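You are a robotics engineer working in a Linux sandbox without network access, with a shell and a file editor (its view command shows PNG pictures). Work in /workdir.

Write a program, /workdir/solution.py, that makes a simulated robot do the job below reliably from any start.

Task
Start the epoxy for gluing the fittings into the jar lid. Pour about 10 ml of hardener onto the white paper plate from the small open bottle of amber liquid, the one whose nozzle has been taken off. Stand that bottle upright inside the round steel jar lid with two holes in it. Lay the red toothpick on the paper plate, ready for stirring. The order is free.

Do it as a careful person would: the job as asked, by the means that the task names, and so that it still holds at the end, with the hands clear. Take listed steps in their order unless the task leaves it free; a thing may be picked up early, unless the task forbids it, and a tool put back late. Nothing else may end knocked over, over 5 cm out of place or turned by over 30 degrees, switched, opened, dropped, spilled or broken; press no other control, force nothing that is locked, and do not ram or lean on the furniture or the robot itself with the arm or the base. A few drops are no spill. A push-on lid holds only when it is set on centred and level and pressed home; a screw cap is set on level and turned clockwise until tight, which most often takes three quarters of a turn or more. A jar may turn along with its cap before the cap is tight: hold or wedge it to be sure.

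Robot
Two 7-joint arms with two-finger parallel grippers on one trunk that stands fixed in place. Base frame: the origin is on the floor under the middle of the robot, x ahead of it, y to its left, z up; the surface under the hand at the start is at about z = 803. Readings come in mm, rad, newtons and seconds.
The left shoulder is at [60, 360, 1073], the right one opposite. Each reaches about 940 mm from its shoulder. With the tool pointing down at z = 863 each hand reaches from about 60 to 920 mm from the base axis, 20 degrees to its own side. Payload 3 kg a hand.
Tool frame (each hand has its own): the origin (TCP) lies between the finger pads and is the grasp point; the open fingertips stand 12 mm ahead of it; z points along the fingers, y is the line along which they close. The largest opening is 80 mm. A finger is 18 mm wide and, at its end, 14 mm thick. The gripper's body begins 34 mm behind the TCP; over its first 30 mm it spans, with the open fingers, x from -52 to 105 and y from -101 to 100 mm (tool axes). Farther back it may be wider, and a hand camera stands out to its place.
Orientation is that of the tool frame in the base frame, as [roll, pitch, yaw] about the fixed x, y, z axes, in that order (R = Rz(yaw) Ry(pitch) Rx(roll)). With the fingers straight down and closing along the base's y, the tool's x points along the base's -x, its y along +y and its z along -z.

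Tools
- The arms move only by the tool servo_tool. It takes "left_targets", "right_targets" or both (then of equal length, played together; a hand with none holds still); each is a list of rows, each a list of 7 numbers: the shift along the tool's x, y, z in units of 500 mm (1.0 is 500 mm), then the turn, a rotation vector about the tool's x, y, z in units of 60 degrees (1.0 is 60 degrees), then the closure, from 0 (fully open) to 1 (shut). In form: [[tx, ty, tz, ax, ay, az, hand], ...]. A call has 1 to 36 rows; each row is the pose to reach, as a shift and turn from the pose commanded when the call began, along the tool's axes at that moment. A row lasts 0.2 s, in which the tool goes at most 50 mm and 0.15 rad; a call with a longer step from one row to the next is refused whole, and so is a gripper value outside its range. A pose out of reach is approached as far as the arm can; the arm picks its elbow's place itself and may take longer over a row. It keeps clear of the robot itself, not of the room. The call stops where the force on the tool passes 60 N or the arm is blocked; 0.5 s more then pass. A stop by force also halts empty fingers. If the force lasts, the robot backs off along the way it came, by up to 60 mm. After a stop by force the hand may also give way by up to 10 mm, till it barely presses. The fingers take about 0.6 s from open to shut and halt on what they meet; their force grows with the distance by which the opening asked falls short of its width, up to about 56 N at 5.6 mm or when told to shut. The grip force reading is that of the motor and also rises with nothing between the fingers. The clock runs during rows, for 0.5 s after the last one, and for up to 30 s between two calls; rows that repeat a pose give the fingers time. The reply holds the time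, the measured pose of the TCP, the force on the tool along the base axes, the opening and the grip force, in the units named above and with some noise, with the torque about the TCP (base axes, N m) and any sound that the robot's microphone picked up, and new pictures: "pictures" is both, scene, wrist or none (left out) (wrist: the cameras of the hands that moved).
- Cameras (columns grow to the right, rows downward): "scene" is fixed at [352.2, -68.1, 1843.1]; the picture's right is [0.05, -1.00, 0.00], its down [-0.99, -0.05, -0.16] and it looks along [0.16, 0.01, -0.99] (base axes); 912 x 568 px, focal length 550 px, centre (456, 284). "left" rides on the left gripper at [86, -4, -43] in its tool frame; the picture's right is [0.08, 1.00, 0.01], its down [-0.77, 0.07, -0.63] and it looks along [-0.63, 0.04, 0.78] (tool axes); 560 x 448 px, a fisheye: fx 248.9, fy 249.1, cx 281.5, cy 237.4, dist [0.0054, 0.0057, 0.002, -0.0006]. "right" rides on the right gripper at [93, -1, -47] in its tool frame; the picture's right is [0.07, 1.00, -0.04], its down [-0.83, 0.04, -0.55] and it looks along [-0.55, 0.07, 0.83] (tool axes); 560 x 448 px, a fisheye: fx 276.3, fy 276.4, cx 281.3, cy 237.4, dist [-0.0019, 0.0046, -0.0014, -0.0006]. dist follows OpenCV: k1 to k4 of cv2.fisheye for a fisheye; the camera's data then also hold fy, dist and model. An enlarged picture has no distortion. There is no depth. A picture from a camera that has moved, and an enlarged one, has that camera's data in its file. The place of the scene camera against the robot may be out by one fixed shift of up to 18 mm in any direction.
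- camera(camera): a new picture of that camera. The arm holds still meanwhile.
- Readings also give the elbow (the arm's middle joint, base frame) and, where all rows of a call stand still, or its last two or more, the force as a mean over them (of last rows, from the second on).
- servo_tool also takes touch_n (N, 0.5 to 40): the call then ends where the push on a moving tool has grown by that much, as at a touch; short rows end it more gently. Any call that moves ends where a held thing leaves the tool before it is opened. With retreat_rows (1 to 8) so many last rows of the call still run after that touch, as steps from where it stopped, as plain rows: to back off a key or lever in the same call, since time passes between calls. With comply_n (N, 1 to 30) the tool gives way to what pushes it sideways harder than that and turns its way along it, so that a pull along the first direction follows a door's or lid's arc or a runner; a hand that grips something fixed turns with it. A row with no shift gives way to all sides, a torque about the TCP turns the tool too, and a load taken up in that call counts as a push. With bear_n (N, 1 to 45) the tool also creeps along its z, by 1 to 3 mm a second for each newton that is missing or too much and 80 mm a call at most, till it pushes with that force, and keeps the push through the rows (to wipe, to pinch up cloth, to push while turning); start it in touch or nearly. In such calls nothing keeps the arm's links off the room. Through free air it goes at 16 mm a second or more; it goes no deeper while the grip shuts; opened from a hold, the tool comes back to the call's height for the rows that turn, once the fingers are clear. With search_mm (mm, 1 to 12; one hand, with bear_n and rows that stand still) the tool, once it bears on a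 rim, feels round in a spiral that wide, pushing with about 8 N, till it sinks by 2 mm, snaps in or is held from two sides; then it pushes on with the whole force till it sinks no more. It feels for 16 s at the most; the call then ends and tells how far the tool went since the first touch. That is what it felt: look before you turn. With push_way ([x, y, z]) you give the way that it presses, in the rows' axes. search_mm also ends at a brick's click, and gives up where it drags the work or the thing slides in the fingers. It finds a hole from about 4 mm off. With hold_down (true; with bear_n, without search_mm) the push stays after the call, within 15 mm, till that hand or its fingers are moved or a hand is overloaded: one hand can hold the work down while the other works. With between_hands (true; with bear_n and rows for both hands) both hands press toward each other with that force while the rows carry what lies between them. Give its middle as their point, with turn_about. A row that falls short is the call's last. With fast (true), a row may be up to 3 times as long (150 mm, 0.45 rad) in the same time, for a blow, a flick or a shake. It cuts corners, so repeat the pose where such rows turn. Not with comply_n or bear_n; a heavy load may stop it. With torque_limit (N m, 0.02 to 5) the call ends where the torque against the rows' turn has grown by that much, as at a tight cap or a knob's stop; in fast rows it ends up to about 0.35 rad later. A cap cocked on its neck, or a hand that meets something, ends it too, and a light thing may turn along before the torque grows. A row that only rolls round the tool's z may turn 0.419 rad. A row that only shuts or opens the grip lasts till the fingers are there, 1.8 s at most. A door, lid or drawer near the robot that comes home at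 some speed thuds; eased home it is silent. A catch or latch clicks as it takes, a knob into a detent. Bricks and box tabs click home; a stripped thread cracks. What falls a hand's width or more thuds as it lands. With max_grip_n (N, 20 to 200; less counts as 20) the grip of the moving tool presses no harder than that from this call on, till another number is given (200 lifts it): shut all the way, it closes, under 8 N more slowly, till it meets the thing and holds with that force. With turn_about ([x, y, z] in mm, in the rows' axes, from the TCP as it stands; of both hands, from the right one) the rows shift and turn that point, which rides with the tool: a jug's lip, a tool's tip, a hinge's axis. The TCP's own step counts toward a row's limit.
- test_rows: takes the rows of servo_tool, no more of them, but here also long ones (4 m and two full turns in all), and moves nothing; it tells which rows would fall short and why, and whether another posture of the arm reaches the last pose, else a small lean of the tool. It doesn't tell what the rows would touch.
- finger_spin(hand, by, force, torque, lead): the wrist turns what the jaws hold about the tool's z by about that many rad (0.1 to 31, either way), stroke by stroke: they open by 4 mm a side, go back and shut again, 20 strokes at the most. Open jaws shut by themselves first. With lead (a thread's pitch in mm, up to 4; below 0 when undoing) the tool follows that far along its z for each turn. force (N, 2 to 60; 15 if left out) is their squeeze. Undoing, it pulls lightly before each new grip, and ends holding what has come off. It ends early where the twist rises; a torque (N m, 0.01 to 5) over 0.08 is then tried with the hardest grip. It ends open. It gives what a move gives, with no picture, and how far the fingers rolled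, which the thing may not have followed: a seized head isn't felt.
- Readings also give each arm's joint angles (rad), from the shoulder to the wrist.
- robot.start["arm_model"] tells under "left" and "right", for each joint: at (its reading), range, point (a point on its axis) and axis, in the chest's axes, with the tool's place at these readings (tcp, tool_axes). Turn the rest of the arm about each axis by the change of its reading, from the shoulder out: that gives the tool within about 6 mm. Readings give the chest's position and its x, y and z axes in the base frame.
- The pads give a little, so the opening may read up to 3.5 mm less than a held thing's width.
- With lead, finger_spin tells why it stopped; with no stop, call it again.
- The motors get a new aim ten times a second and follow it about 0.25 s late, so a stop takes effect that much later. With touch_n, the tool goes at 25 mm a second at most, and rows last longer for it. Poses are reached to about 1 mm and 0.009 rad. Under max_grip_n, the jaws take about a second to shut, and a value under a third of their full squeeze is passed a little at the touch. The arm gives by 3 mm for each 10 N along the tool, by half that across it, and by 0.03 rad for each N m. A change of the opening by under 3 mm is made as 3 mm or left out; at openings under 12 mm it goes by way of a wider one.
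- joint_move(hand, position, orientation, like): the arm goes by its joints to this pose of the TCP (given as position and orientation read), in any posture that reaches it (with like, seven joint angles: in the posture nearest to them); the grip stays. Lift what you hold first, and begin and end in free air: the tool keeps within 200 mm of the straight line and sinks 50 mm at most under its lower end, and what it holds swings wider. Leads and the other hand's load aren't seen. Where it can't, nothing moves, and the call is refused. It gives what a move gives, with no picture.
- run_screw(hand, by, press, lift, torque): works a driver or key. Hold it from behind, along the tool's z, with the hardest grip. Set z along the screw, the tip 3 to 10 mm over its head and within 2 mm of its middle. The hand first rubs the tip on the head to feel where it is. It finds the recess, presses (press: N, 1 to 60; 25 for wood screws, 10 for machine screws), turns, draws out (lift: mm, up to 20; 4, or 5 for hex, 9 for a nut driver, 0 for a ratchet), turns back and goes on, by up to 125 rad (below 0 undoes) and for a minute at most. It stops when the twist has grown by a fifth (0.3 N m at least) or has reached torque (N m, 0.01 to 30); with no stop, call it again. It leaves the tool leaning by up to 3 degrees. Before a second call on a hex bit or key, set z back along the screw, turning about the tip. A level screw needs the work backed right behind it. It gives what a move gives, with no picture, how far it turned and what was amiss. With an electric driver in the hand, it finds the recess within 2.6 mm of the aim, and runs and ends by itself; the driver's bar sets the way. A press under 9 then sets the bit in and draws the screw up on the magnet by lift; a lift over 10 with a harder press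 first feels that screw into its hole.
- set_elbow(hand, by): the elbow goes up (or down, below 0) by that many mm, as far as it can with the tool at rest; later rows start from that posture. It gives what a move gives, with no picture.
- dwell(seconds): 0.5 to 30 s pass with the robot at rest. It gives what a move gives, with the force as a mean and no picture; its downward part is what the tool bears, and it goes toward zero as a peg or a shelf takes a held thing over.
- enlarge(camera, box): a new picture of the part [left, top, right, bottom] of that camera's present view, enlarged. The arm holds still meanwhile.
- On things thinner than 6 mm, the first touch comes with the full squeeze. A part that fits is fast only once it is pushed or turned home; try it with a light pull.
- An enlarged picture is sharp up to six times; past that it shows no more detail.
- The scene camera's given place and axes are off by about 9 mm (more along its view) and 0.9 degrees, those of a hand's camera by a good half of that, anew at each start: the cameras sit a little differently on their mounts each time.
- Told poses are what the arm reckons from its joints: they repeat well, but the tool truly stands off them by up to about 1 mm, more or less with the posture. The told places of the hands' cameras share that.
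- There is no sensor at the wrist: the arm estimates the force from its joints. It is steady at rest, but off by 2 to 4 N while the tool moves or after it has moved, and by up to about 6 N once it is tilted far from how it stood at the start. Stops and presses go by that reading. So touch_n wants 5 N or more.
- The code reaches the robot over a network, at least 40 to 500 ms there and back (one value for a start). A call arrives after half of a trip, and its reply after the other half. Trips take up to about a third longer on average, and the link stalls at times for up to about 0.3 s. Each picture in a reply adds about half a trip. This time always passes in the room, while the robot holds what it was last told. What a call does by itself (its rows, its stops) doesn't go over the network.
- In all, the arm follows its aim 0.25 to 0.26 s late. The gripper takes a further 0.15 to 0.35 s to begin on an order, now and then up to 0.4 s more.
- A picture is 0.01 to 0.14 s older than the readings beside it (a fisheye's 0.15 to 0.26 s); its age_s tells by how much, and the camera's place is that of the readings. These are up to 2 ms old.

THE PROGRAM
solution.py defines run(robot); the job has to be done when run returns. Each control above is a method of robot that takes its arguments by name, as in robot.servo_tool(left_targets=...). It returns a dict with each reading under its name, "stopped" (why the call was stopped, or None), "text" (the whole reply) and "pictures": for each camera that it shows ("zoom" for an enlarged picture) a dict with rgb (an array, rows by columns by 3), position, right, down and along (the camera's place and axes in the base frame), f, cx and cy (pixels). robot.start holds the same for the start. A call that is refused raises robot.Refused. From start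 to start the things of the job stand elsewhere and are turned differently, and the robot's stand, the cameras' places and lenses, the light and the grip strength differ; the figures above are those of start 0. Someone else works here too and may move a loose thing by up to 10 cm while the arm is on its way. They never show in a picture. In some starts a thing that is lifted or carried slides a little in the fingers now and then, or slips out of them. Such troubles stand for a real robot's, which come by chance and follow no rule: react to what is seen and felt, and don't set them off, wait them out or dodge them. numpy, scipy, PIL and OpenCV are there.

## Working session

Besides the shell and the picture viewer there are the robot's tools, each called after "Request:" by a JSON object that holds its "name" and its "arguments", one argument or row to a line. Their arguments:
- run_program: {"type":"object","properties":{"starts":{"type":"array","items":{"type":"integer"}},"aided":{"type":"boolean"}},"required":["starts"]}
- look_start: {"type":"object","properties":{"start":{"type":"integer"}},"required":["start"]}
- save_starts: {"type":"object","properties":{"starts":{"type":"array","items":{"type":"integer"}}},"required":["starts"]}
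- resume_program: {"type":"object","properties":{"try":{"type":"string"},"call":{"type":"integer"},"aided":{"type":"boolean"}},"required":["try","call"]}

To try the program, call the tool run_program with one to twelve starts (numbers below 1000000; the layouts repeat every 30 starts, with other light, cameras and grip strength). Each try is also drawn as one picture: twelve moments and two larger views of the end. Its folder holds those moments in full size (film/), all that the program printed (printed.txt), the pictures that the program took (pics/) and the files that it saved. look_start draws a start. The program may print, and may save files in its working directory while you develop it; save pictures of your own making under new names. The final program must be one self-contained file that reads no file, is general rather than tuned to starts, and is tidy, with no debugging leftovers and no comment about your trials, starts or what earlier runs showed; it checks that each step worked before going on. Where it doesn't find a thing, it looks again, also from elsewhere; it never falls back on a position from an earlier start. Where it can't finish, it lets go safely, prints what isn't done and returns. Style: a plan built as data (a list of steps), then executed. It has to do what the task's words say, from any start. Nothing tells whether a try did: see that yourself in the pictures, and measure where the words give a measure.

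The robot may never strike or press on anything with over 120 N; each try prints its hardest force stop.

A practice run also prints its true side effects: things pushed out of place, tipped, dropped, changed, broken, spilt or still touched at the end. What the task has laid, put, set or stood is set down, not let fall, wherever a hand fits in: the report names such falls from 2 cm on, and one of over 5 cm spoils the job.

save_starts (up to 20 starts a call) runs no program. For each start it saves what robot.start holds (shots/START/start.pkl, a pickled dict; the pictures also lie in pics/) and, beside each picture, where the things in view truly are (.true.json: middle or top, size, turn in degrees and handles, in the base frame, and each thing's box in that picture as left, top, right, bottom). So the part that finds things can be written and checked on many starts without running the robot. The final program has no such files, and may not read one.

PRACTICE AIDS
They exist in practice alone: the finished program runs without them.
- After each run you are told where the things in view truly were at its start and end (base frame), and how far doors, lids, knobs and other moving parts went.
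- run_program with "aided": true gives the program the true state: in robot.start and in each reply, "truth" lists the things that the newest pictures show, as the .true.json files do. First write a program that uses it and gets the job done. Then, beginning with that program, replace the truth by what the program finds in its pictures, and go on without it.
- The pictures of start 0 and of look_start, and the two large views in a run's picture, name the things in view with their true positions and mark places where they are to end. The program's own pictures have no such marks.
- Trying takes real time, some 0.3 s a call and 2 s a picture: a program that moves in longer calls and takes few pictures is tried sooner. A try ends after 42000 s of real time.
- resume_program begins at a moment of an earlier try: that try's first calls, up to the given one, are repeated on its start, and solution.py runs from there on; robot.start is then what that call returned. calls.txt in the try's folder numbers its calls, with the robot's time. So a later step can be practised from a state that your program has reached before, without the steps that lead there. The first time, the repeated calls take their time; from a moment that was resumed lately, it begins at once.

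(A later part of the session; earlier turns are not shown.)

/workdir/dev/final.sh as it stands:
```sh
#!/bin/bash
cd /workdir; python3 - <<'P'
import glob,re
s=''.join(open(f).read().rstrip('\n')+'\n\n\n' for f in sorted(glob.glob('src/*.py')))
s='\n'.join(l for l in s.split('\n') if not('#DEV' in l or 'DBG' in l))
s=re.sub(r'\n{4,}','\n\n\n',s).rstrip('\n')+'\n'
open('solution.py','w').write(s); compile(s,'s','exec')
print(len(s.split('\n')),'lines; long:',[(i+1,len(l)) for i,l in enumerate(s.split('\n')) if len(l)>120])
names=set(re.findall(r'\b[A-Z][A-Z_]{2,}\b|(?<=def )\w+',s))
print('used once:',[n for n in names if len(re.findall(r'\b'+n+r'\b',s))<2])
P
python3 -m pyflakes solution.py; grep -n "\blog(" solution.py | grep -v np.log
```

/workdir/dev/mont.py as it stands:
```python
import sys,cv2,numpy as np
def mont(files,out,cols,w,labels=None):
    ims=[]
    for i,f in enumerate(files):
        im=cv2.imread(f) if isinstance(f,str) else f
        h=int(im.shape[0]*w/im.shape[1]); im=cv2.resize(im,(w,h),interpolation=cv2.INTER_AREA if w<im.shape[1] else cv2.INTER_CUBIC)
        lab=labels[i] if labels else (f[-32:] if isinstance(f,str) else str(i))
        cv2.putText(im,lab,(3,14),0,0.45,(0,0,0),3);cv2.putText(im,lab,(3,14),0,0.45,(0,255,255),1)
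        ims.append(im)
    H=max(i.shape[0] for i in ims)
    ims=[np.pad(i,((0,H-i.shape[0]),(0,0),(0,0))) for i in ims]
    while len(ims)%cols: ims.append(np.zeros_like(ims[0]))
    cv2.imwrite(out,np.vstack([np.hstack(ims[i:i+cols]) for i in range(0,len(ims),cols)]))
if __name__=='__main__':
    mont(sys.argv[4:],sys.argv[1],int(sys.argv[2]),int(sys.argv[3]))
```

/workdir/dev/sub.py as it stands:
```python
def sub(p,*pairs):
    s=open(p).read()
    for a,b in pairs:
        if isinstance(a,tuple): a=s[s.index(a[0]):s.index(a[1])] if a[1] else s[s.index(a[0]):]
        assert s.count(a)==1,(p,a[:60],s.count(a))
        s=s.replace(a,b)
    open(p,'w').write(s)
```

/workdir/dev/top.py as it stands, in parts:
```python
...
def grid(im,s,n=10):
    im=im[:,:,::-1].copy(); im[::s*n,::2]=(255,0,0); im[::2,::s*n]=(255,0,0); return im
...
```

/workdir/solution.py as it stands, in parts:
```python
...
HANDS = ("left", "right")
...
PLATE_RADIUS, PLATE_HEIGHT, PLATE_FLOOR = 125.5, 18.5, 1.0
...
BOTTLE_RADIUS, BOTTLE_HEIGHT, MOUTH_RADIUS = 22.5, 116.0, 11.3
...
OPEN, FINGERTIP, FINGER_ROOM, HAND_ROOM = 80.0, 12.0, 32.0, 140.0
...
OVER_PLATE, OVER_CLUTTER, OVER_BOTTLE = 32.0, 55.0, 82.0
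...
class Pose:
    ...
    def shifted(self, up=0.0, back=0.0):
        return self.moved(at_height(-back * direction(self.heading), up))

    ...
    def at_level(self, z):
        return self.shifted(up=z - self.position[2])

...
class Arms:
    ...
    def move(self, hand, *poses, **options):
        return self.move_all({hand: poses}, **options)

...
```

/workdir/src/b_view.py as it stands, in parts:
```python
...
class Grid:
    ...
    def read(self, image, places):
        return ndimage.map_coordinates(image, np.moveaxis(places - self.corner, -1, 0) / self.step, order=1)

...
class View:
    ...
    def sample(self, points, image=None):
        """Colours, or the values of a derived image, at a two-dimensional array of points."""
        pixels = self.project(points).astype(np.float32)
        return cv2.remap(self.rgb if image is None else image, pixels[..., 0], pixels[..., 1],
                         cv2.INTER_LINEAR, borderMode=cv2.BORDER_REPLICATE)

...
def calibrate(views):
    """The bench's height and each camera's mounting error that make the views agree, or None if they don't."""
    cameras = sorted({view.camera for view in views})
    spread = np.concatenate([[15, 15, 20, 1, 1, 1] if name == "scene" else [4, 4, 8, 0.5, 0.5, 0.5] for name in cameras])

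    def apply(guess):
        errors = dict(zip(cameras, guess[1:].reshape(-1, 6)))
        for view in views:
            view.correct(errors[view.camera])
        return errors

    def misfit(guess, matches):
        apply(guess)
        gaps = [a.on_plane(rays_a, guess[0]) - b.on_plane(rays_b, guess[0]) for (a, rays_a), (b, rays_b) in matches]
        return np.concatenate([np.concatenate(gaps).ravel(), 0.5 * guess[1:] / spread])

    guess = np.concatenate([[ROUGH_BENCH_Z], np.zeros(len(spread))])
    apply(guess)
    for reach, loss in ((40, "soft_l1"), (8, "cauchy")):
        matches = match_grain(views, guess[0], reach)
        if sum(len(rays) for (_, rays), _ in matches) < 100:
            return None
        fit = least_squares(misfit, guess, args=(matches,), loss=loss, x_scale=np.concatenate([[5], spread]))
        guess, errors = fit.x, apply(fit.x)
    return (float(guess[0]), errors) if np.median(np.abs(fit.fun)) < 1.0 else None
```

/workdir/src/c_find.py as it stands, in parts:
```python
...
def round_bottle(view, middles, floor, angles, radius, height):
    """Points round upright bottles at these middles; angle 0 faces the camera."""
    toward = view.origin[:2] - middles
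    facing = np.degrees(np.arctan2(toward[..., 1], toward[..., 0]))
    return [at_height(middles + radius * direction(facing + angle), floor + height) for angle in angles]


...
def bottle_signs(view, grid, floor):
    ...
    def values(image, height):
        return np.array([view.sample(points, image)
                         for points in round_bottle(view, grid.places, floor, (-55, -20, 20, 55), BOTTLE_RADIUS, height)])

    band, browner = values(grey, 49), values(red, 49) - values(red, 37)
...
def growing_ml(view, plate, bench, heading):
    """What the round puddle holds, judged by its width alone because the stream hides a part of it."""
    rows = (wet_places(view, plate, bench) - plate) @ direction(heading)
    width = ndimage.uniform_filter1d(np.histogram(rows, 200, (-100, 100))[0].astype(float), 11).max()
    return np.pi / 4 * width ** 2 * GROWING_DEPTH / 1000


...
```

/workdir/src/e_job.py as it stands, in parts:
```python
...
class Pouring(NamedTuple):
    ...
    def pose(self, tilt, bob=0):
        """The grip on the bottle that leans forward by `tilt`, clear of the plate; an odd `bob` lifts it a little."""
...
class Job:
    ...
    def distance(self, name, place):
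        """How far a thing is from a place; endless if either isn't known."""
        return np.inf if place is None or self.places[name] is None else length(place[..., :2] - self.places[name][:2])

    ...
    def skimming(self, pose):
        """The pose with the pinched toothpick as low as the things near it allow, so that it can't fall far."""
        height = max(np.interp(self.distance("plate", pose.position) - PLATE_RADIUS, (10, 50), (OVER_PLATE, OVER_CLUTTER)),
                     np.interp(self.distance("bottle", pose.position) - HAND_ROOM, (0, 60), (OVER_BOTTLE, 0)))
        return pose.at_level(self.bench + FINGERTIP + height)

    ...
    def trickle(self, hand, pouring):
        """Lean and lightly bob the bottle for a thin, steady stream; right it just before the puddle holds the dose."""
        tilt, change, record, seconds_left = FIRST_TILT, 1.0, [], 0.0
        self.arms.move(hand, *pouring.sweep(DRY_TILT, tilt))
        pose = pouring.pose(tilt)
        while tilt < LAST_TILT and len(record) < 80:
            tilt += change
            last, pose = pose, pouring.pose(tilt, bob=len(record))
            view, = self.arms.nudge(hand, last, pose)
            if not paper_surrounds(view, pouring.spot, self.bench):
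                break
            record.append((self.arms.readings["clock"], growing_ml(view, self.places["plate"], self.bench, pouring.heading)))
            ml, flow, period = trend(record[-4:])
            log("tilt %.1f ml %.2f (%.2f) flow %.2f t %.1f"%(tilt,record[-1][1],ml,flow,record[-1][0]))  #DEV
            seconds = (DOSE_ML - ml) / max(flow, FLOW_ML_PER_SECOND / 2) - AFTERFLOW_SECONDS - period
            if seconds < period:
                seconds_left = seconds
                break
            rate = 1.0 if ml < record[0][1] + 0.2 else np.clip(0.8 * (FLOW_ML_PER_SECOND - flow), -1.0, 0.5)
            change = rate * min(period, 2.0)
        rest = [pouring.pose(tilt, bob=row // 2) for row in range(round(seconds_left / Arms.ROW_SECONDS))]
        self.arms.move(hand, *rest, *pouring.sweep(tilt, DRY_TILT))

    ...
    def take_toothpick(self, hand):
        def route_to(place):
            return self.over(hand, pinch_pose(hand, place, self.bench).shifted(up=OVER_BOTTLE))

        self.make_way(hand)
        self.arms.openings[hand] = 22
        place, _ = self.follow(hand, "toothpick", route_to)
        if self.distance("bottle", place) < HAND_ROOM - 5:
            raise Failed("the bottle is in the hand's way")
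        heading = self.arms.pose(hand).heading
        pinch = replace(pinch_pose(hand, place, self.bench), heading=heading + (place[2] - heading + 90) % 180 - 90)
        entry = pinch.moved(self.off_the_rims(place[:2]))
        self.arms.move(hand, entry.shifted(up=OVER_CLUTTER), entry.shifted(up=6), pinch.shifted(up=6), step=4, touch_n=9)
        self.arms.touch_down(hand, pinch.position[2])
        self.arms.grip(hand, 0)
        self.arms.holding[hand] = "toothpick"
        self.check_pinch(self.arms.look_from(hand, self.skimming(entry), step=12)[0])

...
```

```bash
cd /workdir && python3 - <<'E'
import sys; sys.path.insert(0,'dev')
from sub import sub
sub('src/b_view.py',('''    spread = np.concatenate([[15, 15, 20, 1, 1, 1] if name == "scene" else [4, 4, 8, 0.5, 0.5, 0.5] for name in cameras])
''','''    spread = np.ravel([[4, 4, 8, 0.5, 0.5, 0.5] if name in HANDS else [15, 15, 20, 1, 1, 1] for name in cameras])
'''))
sub('src/c_find.py',('''        return np.array([view.sample(points, image)
                         for points in round_bottle(view, grid.places, floor, (-55, -20, 20, 55), BOTTLE_RADIUS, height)])
''','''        sides = round_bottle(view, grid.places, floor, (-55, -20, 20, 55), BOTTLE_RADIUS, height)
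        return np.array([view.sample(points, image) for points in sides])
'''))
sub('src/e_job.py',(('''        height = max(np.interp(self.distance("plate"''','''        return pose.at_level(self.bench + FINGERTIP + height)'''),
'''        to_plate, to_bottle = self.distance("plate", pose.position), self.distance("bottle", pose.position)
        height = max(np.interp(to_plate - PLATE_RADIUS, (10, 50), (OVER_PLATE, OVER_CLUTTER)),
                     np.interp(to_bottle - HAND_ROOM, (0, 60), (OVER_BOTTLE, 0)))
'''),
('''            record.append((self.arms.readings["clock"], growing_ml(view, self.places["plate"], self.bench, pouring.heading)))
''','''            seen_ml = growing_ml(view, self.places["plate"], self.bench, pouring.heading)
            record.append((self.arms.readings["clock"], seen_ml))
'''),
('''        self.arms.move(hand, entry.shifted(up=OVER_CLUTTER), entry.shifted(up=6), pinch.shifted(up=6), step=4, touch_n=9)
''','''        way = entry.shifted(up=OVER_CLUTTER), entry.shifted(up=6), pinch.shifted(up=6)
        self.arms.move(hand, *way, step=4, touch_n=9)
'''))
E
sed -i 's/^python3 -m pyflakes solution.py; //' dev/final.sh; bash dev/final.sh; python3 - <<'E'
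import ast,builtins,symtable
s=open('/workdir/solution.py').read()
t=symtable.symtable(s,'s','exec'); top={x.get_name() for x in t.get_symbols() if x.is_assigned() or x.is_imported() or x.is_namespace()}
def walk(t):
    for x in t.get_symbols():
        if x.is_global() and x.get_name() not in top and not hasattr(builtins,x.get_name()): print('undefined',t.get_name(),x.get_name())
    for c in t.get_children(): walk(c)
walk(t)
for f in ast.walk(ast.parse(s)):
    if isinstance(f,ast.FunctionDef):
        st={n.id for n in ast.walk(f) if isinstance(n,ast.Name) and isinstance(n.ctx,ast.Store)}|{a.arg for a in f.args.args}
        ld={n.id for n in ast.walk(f) if isinstance(n,ast.Name) and isinstance(n.ctx,ast.Load)}
        if st-ld-{'_','self'}: print('unused',f.name,st-ld)
E
```

```text
1110 lines; long: []
used once: ['MORPH_OPEN', 'TCP', 'INTER_LINEAR', 'MORPH_BLACKHAT', 'TM_CCOEFF_NORMED', 'BORDER_REPLICATE']
```

Request:
{"name": "run_program", "arguments": {
  "starts": [130,131,132,133,134,135,136,137,138,139]
}}

```text
start 130: the program ran to its end; ended at 197 s after 74 calls; force stops 0; side effects: none; picture: runs/026_start130/film.png
truly, at the start (base frame, mm): epoxy hardener bottle middle [430.0, 137.0, 854.0], turned 95.0 degrees; paper plate middle [723.0, 5.0, 806.0], turned -103.0 degrees; steel jar lid middle [527.0, -379.0, 811.0], turned 76.0 degrees; red toothpick middle [569.0, 17.0, 797.0], turned 60.0 degrees; hardener tip cap middle [585.0, 282.0, 807.0], turned -93.0 degrees; hardener nozzle middle [586.0, 303.0, 817.0], turned -93.0 degrees; blue shop towel middle [755.0, -320.0, 807.0], its own corners [[696.0, -256.0, 799.0], [692.0, -267.0, 804.0], [676.0, -277.0, 805.0], [697.0, -256.0, 814.0]], 29% lying open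; wooden mixing stick middle [784.0, -161.0, 797.0], turned -3.0 degrees; blue toothpick middle [739.0, 370.0, 797.0], turned -48.0 degrees; wooden mixing stick middle [820.0, -208.0, 797.0], turned 2.0 degrees; brass ball valve middle [811.0, 260.0, 804.0], turned -93.0 degrees; red valve lever middle [822.0, 246.0, 809.0], turned to 24.0 degrees (shut 90.0, open 0.0); green toothpick middle [735.0, 421.0, 797.0], turned -140.0 degrees
truly, at the end (base frame, mm): 
truly, parts that move: red valve lever turns from 90 (shut) to 0 (open) degrees: 24 at the start, 24 to 24 on the way, 24 at the end
take_bottle failed: the bottle has slid too far in the fingers
Done, with about 10.7 ml of hardener on the plate.

start 131: the program ran to its end; ended at 137 s after 58 calls; force stops 0; side effects: none; picture: runs/026_start131/film.png
truly, at the start (base frame, mm): epoxy hardener bottle middle [447.0, 2.0, 849.0], turned -62.0 degrees; paper plate middle [723.0, 23.0, 801.0], turned -104.0 degrees; steel jar lid middle [463.0, -232.0, 806.0], turned -109.0 degrees; red toothpick middle [634.0, 191.0, 792.0], turned 78.0 degrees; blue shop towel middle [722.0, -288.0, 802.0], its own corners [[662.0, -227.0, 794.0], [658.0, -238.0, 799.0], [642.0, -248.0, 801.0], [663.0, -227.0, 809.0]], 29% lying open; hardener tip cap middle [531.0, 305.0, 802.0], turned -91.0 degrees; hardener nozzle middle [532.0, 329.0, 812.0], turned -91.0 degrees; wooden mixing stick middle [769.0, -185.0, 792.0], turned -3.0 degrees; blue toothpick middle [613.0, 356.0, 792.0], turned -118.0 degrees; green toothpick middle [639.0, 378.0, 792.0], turned -51.0 degrees; red valve lever middle [770.0, 280.0, 804.0], turned to 24.0 degrees (shut 90.0, open 0.0); brass ball valve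 middle [758.0, 293.0, 799.0], turned -91.0 degrees; wooden mixing stick middle [821.0, -162.0, 792.0], turned -14.0 degrees; hand brush middle [645.0, -564.0, 809.0], turned -42.0 degrees; steel solvent dish middle [881.0, -304.0, 807.0], turned -42.0 degrees
truly, at the end (base frame, mm): 
truly, parts that move: red valve lever turns from 90 (shut) to 0 (open) degrees: 24 at the start, 24 to 24 on the way, 24 at the end
Done, with about 9.5 ml of hardener on the plate.

start 132: the program ran to its end; ended at 131 s after 61 calls; force stops 0; side effects: none; picture: runs/026_start132/film.png
truly, at the start (base frame, mm): 
truly, at the end (base frame, mm): epoxy hardener bottle middle [732.0, 89.0, 855.0], turned 177.0 degrees; paper plate middle [495.0, -75.0, 805.0], turned -70.0 degrees; steel jar lid middle [733.0, 92.0, 810.0], turned 131.0 degrees; hardener nozzle middle [520.0, 384.0, 816.0], turned -86.0 degrees; hardener tip cap middle [522.0, 363.0, 807.0], turned -86.0 degrees; green toothpick middle [631.0, 450.0, 796.0], turned -49.0 degrees; hand brush middle [699.0, -613.0, 813.0], turned -136.0 degrees; blue toothpick middle [691.0, 474.0, 796.0], turned -71.0 degrees; brass ball valve middle [749.0, 372.0, 803.0], turned -86.0 degrees; red valve lever middle [762.0, 360.0, 808.0], turned to 24.0 degrees (shut 90.0, open 0.0); sandpaper scrap middle [570.0, 767.0, 796.0], its own corners [[528.0, 761.0, 795.0], [566.0, 725.0, 800.0], [611.0, 773.0, 797.0], [573.0, 808.0, 797.0]], 100% lying open; air hose coupler middle [857.0, 382.0, 806.0], turned -32.0 degrees
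truly, parts that move: red valve lever turns from 90 (shut) to 0 (open) degrees: 24 at the start, 24 to 24 on the way, 24 at the end
Done, with about 9.2 ml of hardener on the plate.

start 133: the program ran to its end; ended at 152 s after 52 calls; force stops 0; side effects: none; picture: runs/026_start133/film.png
truly, at the start (base frame, mm): epoxy hardener bottle middle [460.0, 31.0, 854.0], turned -134.0 degrees; paper plate middle [662.0, 31.0, 806.0], turned -1.0 degrees; steel jar lid middle [480.0, -390.0, 811.0], turned 178.0 degrees; red toothpick middle [518.0, 205.0, 797.0], turned -152.0 degrees; hardener tip cap middle [576.0, 282.0, 807.0], turned -92.0 degrees; hardener nozzle middle [576.0, 303.0, 817.0], turned -92.0 degrees; blue shop towel middle [766.0, -314.0, 808.0], its own corners [[706.0, -252.0, 799.0], [701.0, -263.0, 804.0], [686.0, -273.0, 806.0], [706.0, -252.0, 814.0]], 29% lying open; blue toothpick middle [689.0, 294.0, 797.0], turned -109.0 degrees; wooden mixing stick middle [791.0, -207.0, 797.0], turned -3.0 degrees; brass ball valve middle [803.0, 268.0, 804.0], turned -92.0 degrees; red valve lever middle [814.0, 254.0, 809.0], turned to 24.0 degrees (shut 90.0, open 0.0); wooden mixing stick middle [822.0, -135.0, 797.0], turned 47.0 degrees; green toothpick middle [710.0, 441.0, 797.0], turned -65.0 degrees; resin tip cap middle [963.0, 53.0, 935.0], turned -72.0 degrees
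truly, at the end (base frame, mm): 
truly, parts that move: red valve lever turns from 90 (shut) to 0 (open) degrees: 24 at the start, 24 to 24 on the way, 24 at the end
Done, with about 10.9 ml of hardener on the plate.

start 134: the program ran to its end; ended at 170 s after 74 calls; force stops 0; side effects: none; picture: runs/026_start134/film.png
truly, at the start (base frame, mm): epoxy hardener bottle middle [420.0, 98.0, 858.0], turned 110.0 degrees; paper plate middle [644.0, 73.0, 810.0], turned 95.0 degrees; steel jar lid middle [431.0, -287.0, 815.0], turned -90.0 degrees; red toothpick middle [434.0, 219.0, 801.0], turned 30.0 degrees; blue shop towel middle [750.0, -255.0, 811.0], its own corners [[685.0, -198.0, 803.0], [682.0, -209.0, 808.0], [667.0, -220.0, 809.0], [686.0, -198.0, 818.0]], 29% lying open; wooden mixing stick middle [725.0, -94.0, 800.0], turned 14.0 degrees; hardener tip cap middle [520.0, 326.0, 811.0], turned -87.0 degrees; hardener nozzle middle [519.0, 347.0, 821.0], turned -88.0 degrees; wooden mixing stick middle [844.0, -128.0, 800.0], turned 14.0 degrees; green toothpick middle [599.0, 476.0, 801.0], turned -143.0 degrees; blue toothpick middle [702.0, 375.0, 801.0], turned -138.0 degrees; resin tip cap middle [866.0, 91.0, 939.0], turned -127.0 degrees; resin nozzle middle [866.0, 91.0, 925.0], turned -127.0 degrees; brass ball valve middle [747.0, 327.0, 808.0], turned -88.0 degrees; red valve lever middle [760.0, 315.0, 812.0], turned to 24.0 degrees (shut 90.0, open 0.0); steel solvent dish middle [940.0, -244.0, 816.0], turned -84.0 degrees
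truly, at the end (base frame, mm): epoxy hardener bottle middle [431.0, -288.0, 860.0], turned 142.0 degrees; paper plate middle [643.0, 74.0, 810.0], turned 95.0 degrees; steel jar lid middle [431.0, -287.0, 815.0], turned -90.0 degrees; red toothpick middle [608.0, 31.0, 802.0], turned 19.0 degrees; hardener nozzle middle [519.0, 347.0, 821.0], turned -88.0 degrees; hardener tip cap middle [520.0, 326.0, 811.0], turned -87.0 degrees; hand brush middle [689.0, -622.0, 818.0], turned -111.0 degrees; blue toothpick middle [702.0, 375.0, 801.0], turned -138.0 degrees; brass ball valve middle [747.0, 327.0, 808.0], turned -88.0 degrees; red valve lever middle [760.0, 315.0, 812.0], turned to 24.0 degrees (shut 90.0, open 0.0); sandpaper scrap middle [581.0, 728.0, 800.0], its own corners [[540.0, 724.0, 800.0], [576.0, 687.0, 805.0], [623.0, 733.0, 802.0], [587.0, 770.0, 802.0]], 100% lying open; blue shop towel middle [750.0, -255.0, 811.0], its own corners [[685.0, -198.0, 803.0], [682.0, -209.0, 808.0], [667.0, -220.0, 809.0], [686.0, -198.0, 818.0]], 29% lying open
truly, parts that move: red valve lever turns from 90 (shut) to 0 (open) degrees: 24 at the start, 24 to 24 on the way, 24 at the end
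take_bottle failed: the bottle left the fingers
Done, with about 9.5 ml of hardener on the plate.

start 135: the program ran to its end; ended at 170 s after 72 calls; force stops 0; side effects: none; picture: runs/026_start135/film.png
truly, at the start (base frame, mm): epoxy hardener bottle middle [420.0, 154.0, 856.0], turned 80.0 degrees; paper plate middle [481.0, -447.0, 808.0], turned -94.0 degrees; steel jar lid middle [747.0, 1.0, 813.0], turned 9.0 degrees; red toothpick middle [548.0, 7.0, 799.0], turned -144.0 degrees; hardener tip cap middle [538.0, 260.0, 810.0], turned -87.0 degrees; hardener nozzle middle [538.0, 281.0, 819.0], turned -87.0 degrees; blue toothpick middle [647.0, 311.0, 799.0], turned -41.0 degrees; blue shop towel middle [770.0, -321.0, 810.0], its own corners [[706.0, -264.0, 801.0], [702.0, -276.0, 806.0], [687.0, -287.0, 808.0], [706.0, -264.0, 816.0]], 29% lying open; brass ball valve middle [766.0, 261.0, 806.0], turned -88.0 degrees; red valve lever middle [778.0, 249.0, 811.0], turned to 24.0 degrees (shut 90.0, open 0.0)
truly, at the end (base frame, mm): 
truly, parts that move: red valve lever turns from 90 (shut) to 0 (open) degrees: 24 at the start, 24 to 24 on the way, 24 at the end
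take_bottle failed: the bottle left the fingers
Done, with about 9.4 ml of hardener on the plate.

start 136: the program ran to its end; ended at 136 s after 57 calls; force stops 0; side effects: none; picture: runs/026_start136/film.png
truly, at the start (base frame, mm): epoxy hardener bottle middle [432.0, 142.0, 864.0], turned 101.0 degrees; paper plate middle [484.0, -413.0, 816.0], turned -64.0 degrees; steel jar lid middle [697.0, 20.0, 821.0], turned 45.0 degrees; red toothpick middle [471.0, 37.0, 808.0], turned -116.0 degrees; hardener tip cap middle [491.0, 299.0, 818.0], turned -84.0 degrees; resin tip cap middle [909.0, 41.0, 946.0], turned -49.0 degrees; red valve lever middle [731.0, 303.0, 819.0], turned to 24.0 degrees (shut 90.0, open 0.0); brass ball valve middle [718.0, 315.0, 815.0], turned -84.0 degrees; hardener nozzle middle [489.0, 319.0, 827.0], turned -84.0 degrees; resin nozzle middle [909.0, 41.0, 932.0], turned -49.0 degrees; blue toothpick middle [640.0, 345.0, 808.0], turned -107.0 degrees; green toothpick middle [588.0, 391.0, 808.0], turned -116.0 degrees; epoxy resin bottle middle [909.0, 41.0, 864.0], turned -49.0 degrees; wooden mixing stick middle [759.0, -130.0, 807.0], turned -4.0 degrees; blue shop towel middle [761.0, -266.0, 818.0], its own corners [[693.0, -213.0, 809.0], [690.0, -225.0, 815.0], [676.0, -237.0, 816.0], [693.0, -213.0, 825.0]], 29% lying open; vacuum gauge middle [934.0, 259.0, 825.0], turned -150.0 degrees
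truly, at the end (base frame, mm): 
truly, parts that move: red valve lever turns from 90 (shut) to 0 (open) degrees: 24 at the start, 24 to 24 on the way, 24 at the end
Done, with about 9.2 ml of hardener on the plate.

start 137: the program ran to its end; ended at 134 s after 58 calls; force stops 0; side effects: none; picture: runs/026_start137/film.png
truly, at the start (base frame, mm): 
truly, at the end (base frame, mm): 
truly, parts that move: red valve lever turns from 90 (shut) to 0 (open) degrees: 24 at the start, 24 to 24 on the way, 24 at the end
Done, with about 9.4 ml of hardener on the plate.

start 138: the program ran to its end; ended at 129 s after 58 calls; force stops 0; side effects: none; picture: runs/026_start138/film.png
truly, at the start (base frame, mm): epoxy hardener bottle middle [419.0, 31.0, 861.0], turned 28.0 degrees; paper plate middle [745.0, -54.0, 813.0], turned -100.0 degrees; steel jar lid middle [526.0, -357.0, 818.0], turned 59.0 degrees; red toothpick middle [641.0, 333.0, 804.0], turned 91.0 degrees; blue shop towel middle [767.0, -330.0, 815.0], its own corners [[704.0, -272.0, 806.0], [701.0, -283.0, 812.0], [685.0, -294.0, 813.0], [705.0, -272.0, 821.0]], 29% lying open; wooden mixing stick middle [810.0, -226.0, 804.0], turned -1.0 degrees; hardener tip cap middle [552.0, 257.0, 815.0], turned -89.0 degrees; hardener nozzle middle [552.0, 278.0, 824.0], turned -89.0 degrees; wooden mixing stick middle [810.0, -194.0, 804.0], turned 4.0 degrees; blue toothpick middle [684.0, 300.0, 804.0], turned -114.0 degrees; red valve lever middle [792.0, 239.0, 816.0], turned to 24.0 degrees (shut 90.0, open 0.0); brass ball valve middle [780.0, 252.0, 812.0], turned -89.0 degrees; green toothpick middle [678.0, 422.0, 804.0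], turned -43.0 degrees
truly, at the end (base frame, mm): 
truly, parts that move: red valve lever turns from 90 (shut) to 0 (open) degrees: 24 at the start, 24 to 24 on the way, 24 at the end
Done, with about 9.7 ml of hardener on the plate.

start 139: the program ran to its end; ended at 180 s after 75 calls; force stops 0; side effects: none; picture: runs/026_start139/film.png
truly, at the start (base frame, mm): 
truly, at the end (base frame, mm): 
truly, parts that move: red valve lever turns from 90 (shut) to 0 (open) degrees: 24 at the start, 24 to 24 on the way, 24 at the end
take_bottle failed: the bottle has slid too far in the fingers
Done, with about 9.8 ml of hardener on the plate.
```

```bash
cd /workdir; ls runs/026_start130/pics | head -30 | tr '\n' ' '; ls runs/026_start130/pics | tail -16 | tr '\n' ' '; ls runs/026_start130/film; head -16 runs/026_start130/calls.txt | cut -c1-200; cat runs/026_start130/pics/$(ls runs/026_start130/pics | grep json | tail -2 | head -1) | tr -d ' \n' | cut -c1-600
```

```text
000_left.json 000_left.png 000_right.json 000_right.png 000_scene.json 000_scene.png 001_left.json 001_left.png 001_right.json 001_right.png 002_left.json 002_left.png 002_right.json 002_right.png 004_left.json 004_left.png 004_right.json 004_right.png 005_scene.json 005_scene.png 008_right.json 008_right.png 010_right.json 010_right.png 013_right.json 013_right.png 022_left.json 022_left.png 022_right.json 022_right.png 087_left.json 087_left.png 094_left.json 094_left.png 094_right.json 094_right.png 095_left.json 095_left.png 095_right.json 095_right.png 096_left.json 096_left.png 096_right.json 096_right.png 098_scene.json 098_scene.png 00_0s.png
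01_22s.png
02_34s.png
03_58s.png
04_66s.png
05_87s.png
06_99s.png
07_116s.png
08_131s.png
09_165s.png
10_186s.png
11_197s.png
1 3.5 s servo_tool
2 6.8 s servo_tool
3 10.9 s servo_tool
4 11.5 s camera
5 22.3 s servo_tool
6 27.7 s servo_tool
7 30.9 s servo_tool
8 33.6 s servo_tool
9 36.0 s servo_tool
10 44.3 s servo_tool
11 45.9 s servo_tool
12 47.9 s servo_tool
13 51.9 s servo_tool
14 53.3 s servo_tool
15 54.3 s servo_tool
16 58.3 s servo_tool
{"position":[514.1,-502.1,1147.7],"right":[0.9893,-0.1438,0.0252],"down":[-0.1169,-0.8838,-0.453],"along":[0.0874,0.4452,-0.8911],"f":262.2,"cx":296.8,"cy":227.0,"fy":262.3,"dist":[0.0139,0.002,0.0012,-0.0018],"model":"fisheye","age_s":0.162}
```

View /workdir/runs/026_start130/film.png

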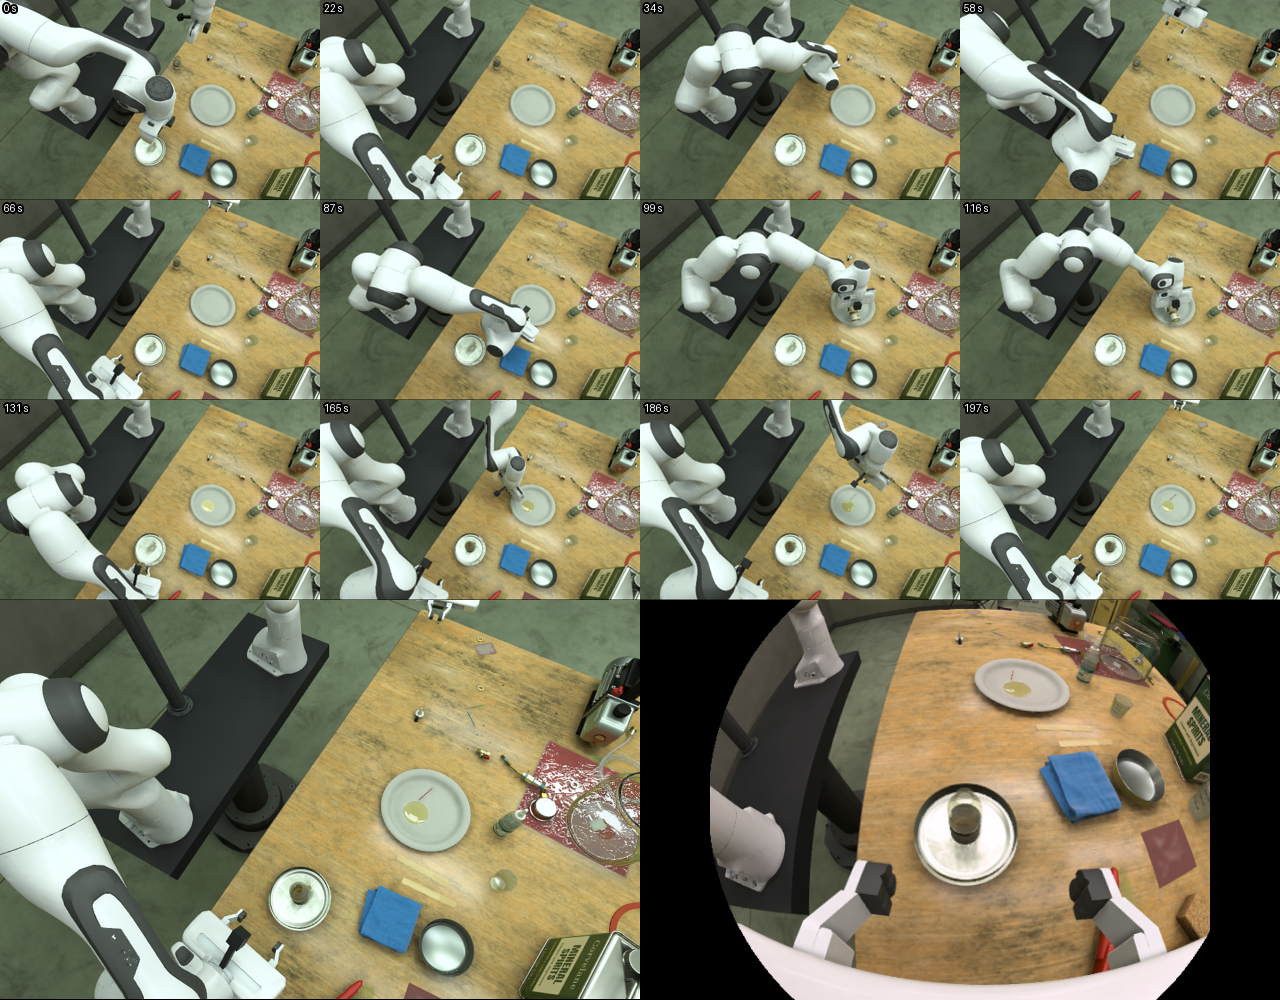

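```bash
cd /workdir && cat > dev/ends.py <<'E'
import sys,glob,cv2
sys.path.insert(0,'dev')
from mont import mont
ims=[];lab=[]
for d in sorted(glob.glob('runs/%s_*'%sys.argv[1])):
    im=cv2.imread(sorted(glob.glob(d+'/film/*.png'))[-1]); h,w=im.shape[:2]
    ims.append(im[int(h*.22):int(h*.98),int(w*.3):int(w*.85)].copy()); lab.append(d[9:])
mont(ims,'/tmp/ends.png',4,440,lab)
E
python3 dev/ends.py 026; python3 - <<'E'
import sys,glob,cv2,os
sys.path.insert(0,'dev')
from mont import mont
ims=[];lab=[]
for s in (130,134,135,139):
    fs=sorted(glob.glob('runs/026_start%d/pics/*.png'%s)); k=[i for i,f in enumerate(fs) if 'scene' in f][1]
    for f in fs[k+2:k+4]: ims.append(cv2.imread(f)); lab.append('%d %s'%(s,os.path.basename(f)))
mont(ims,'/tmp/m1.png',4,400,lab)
E
```

```text
(no output)
```

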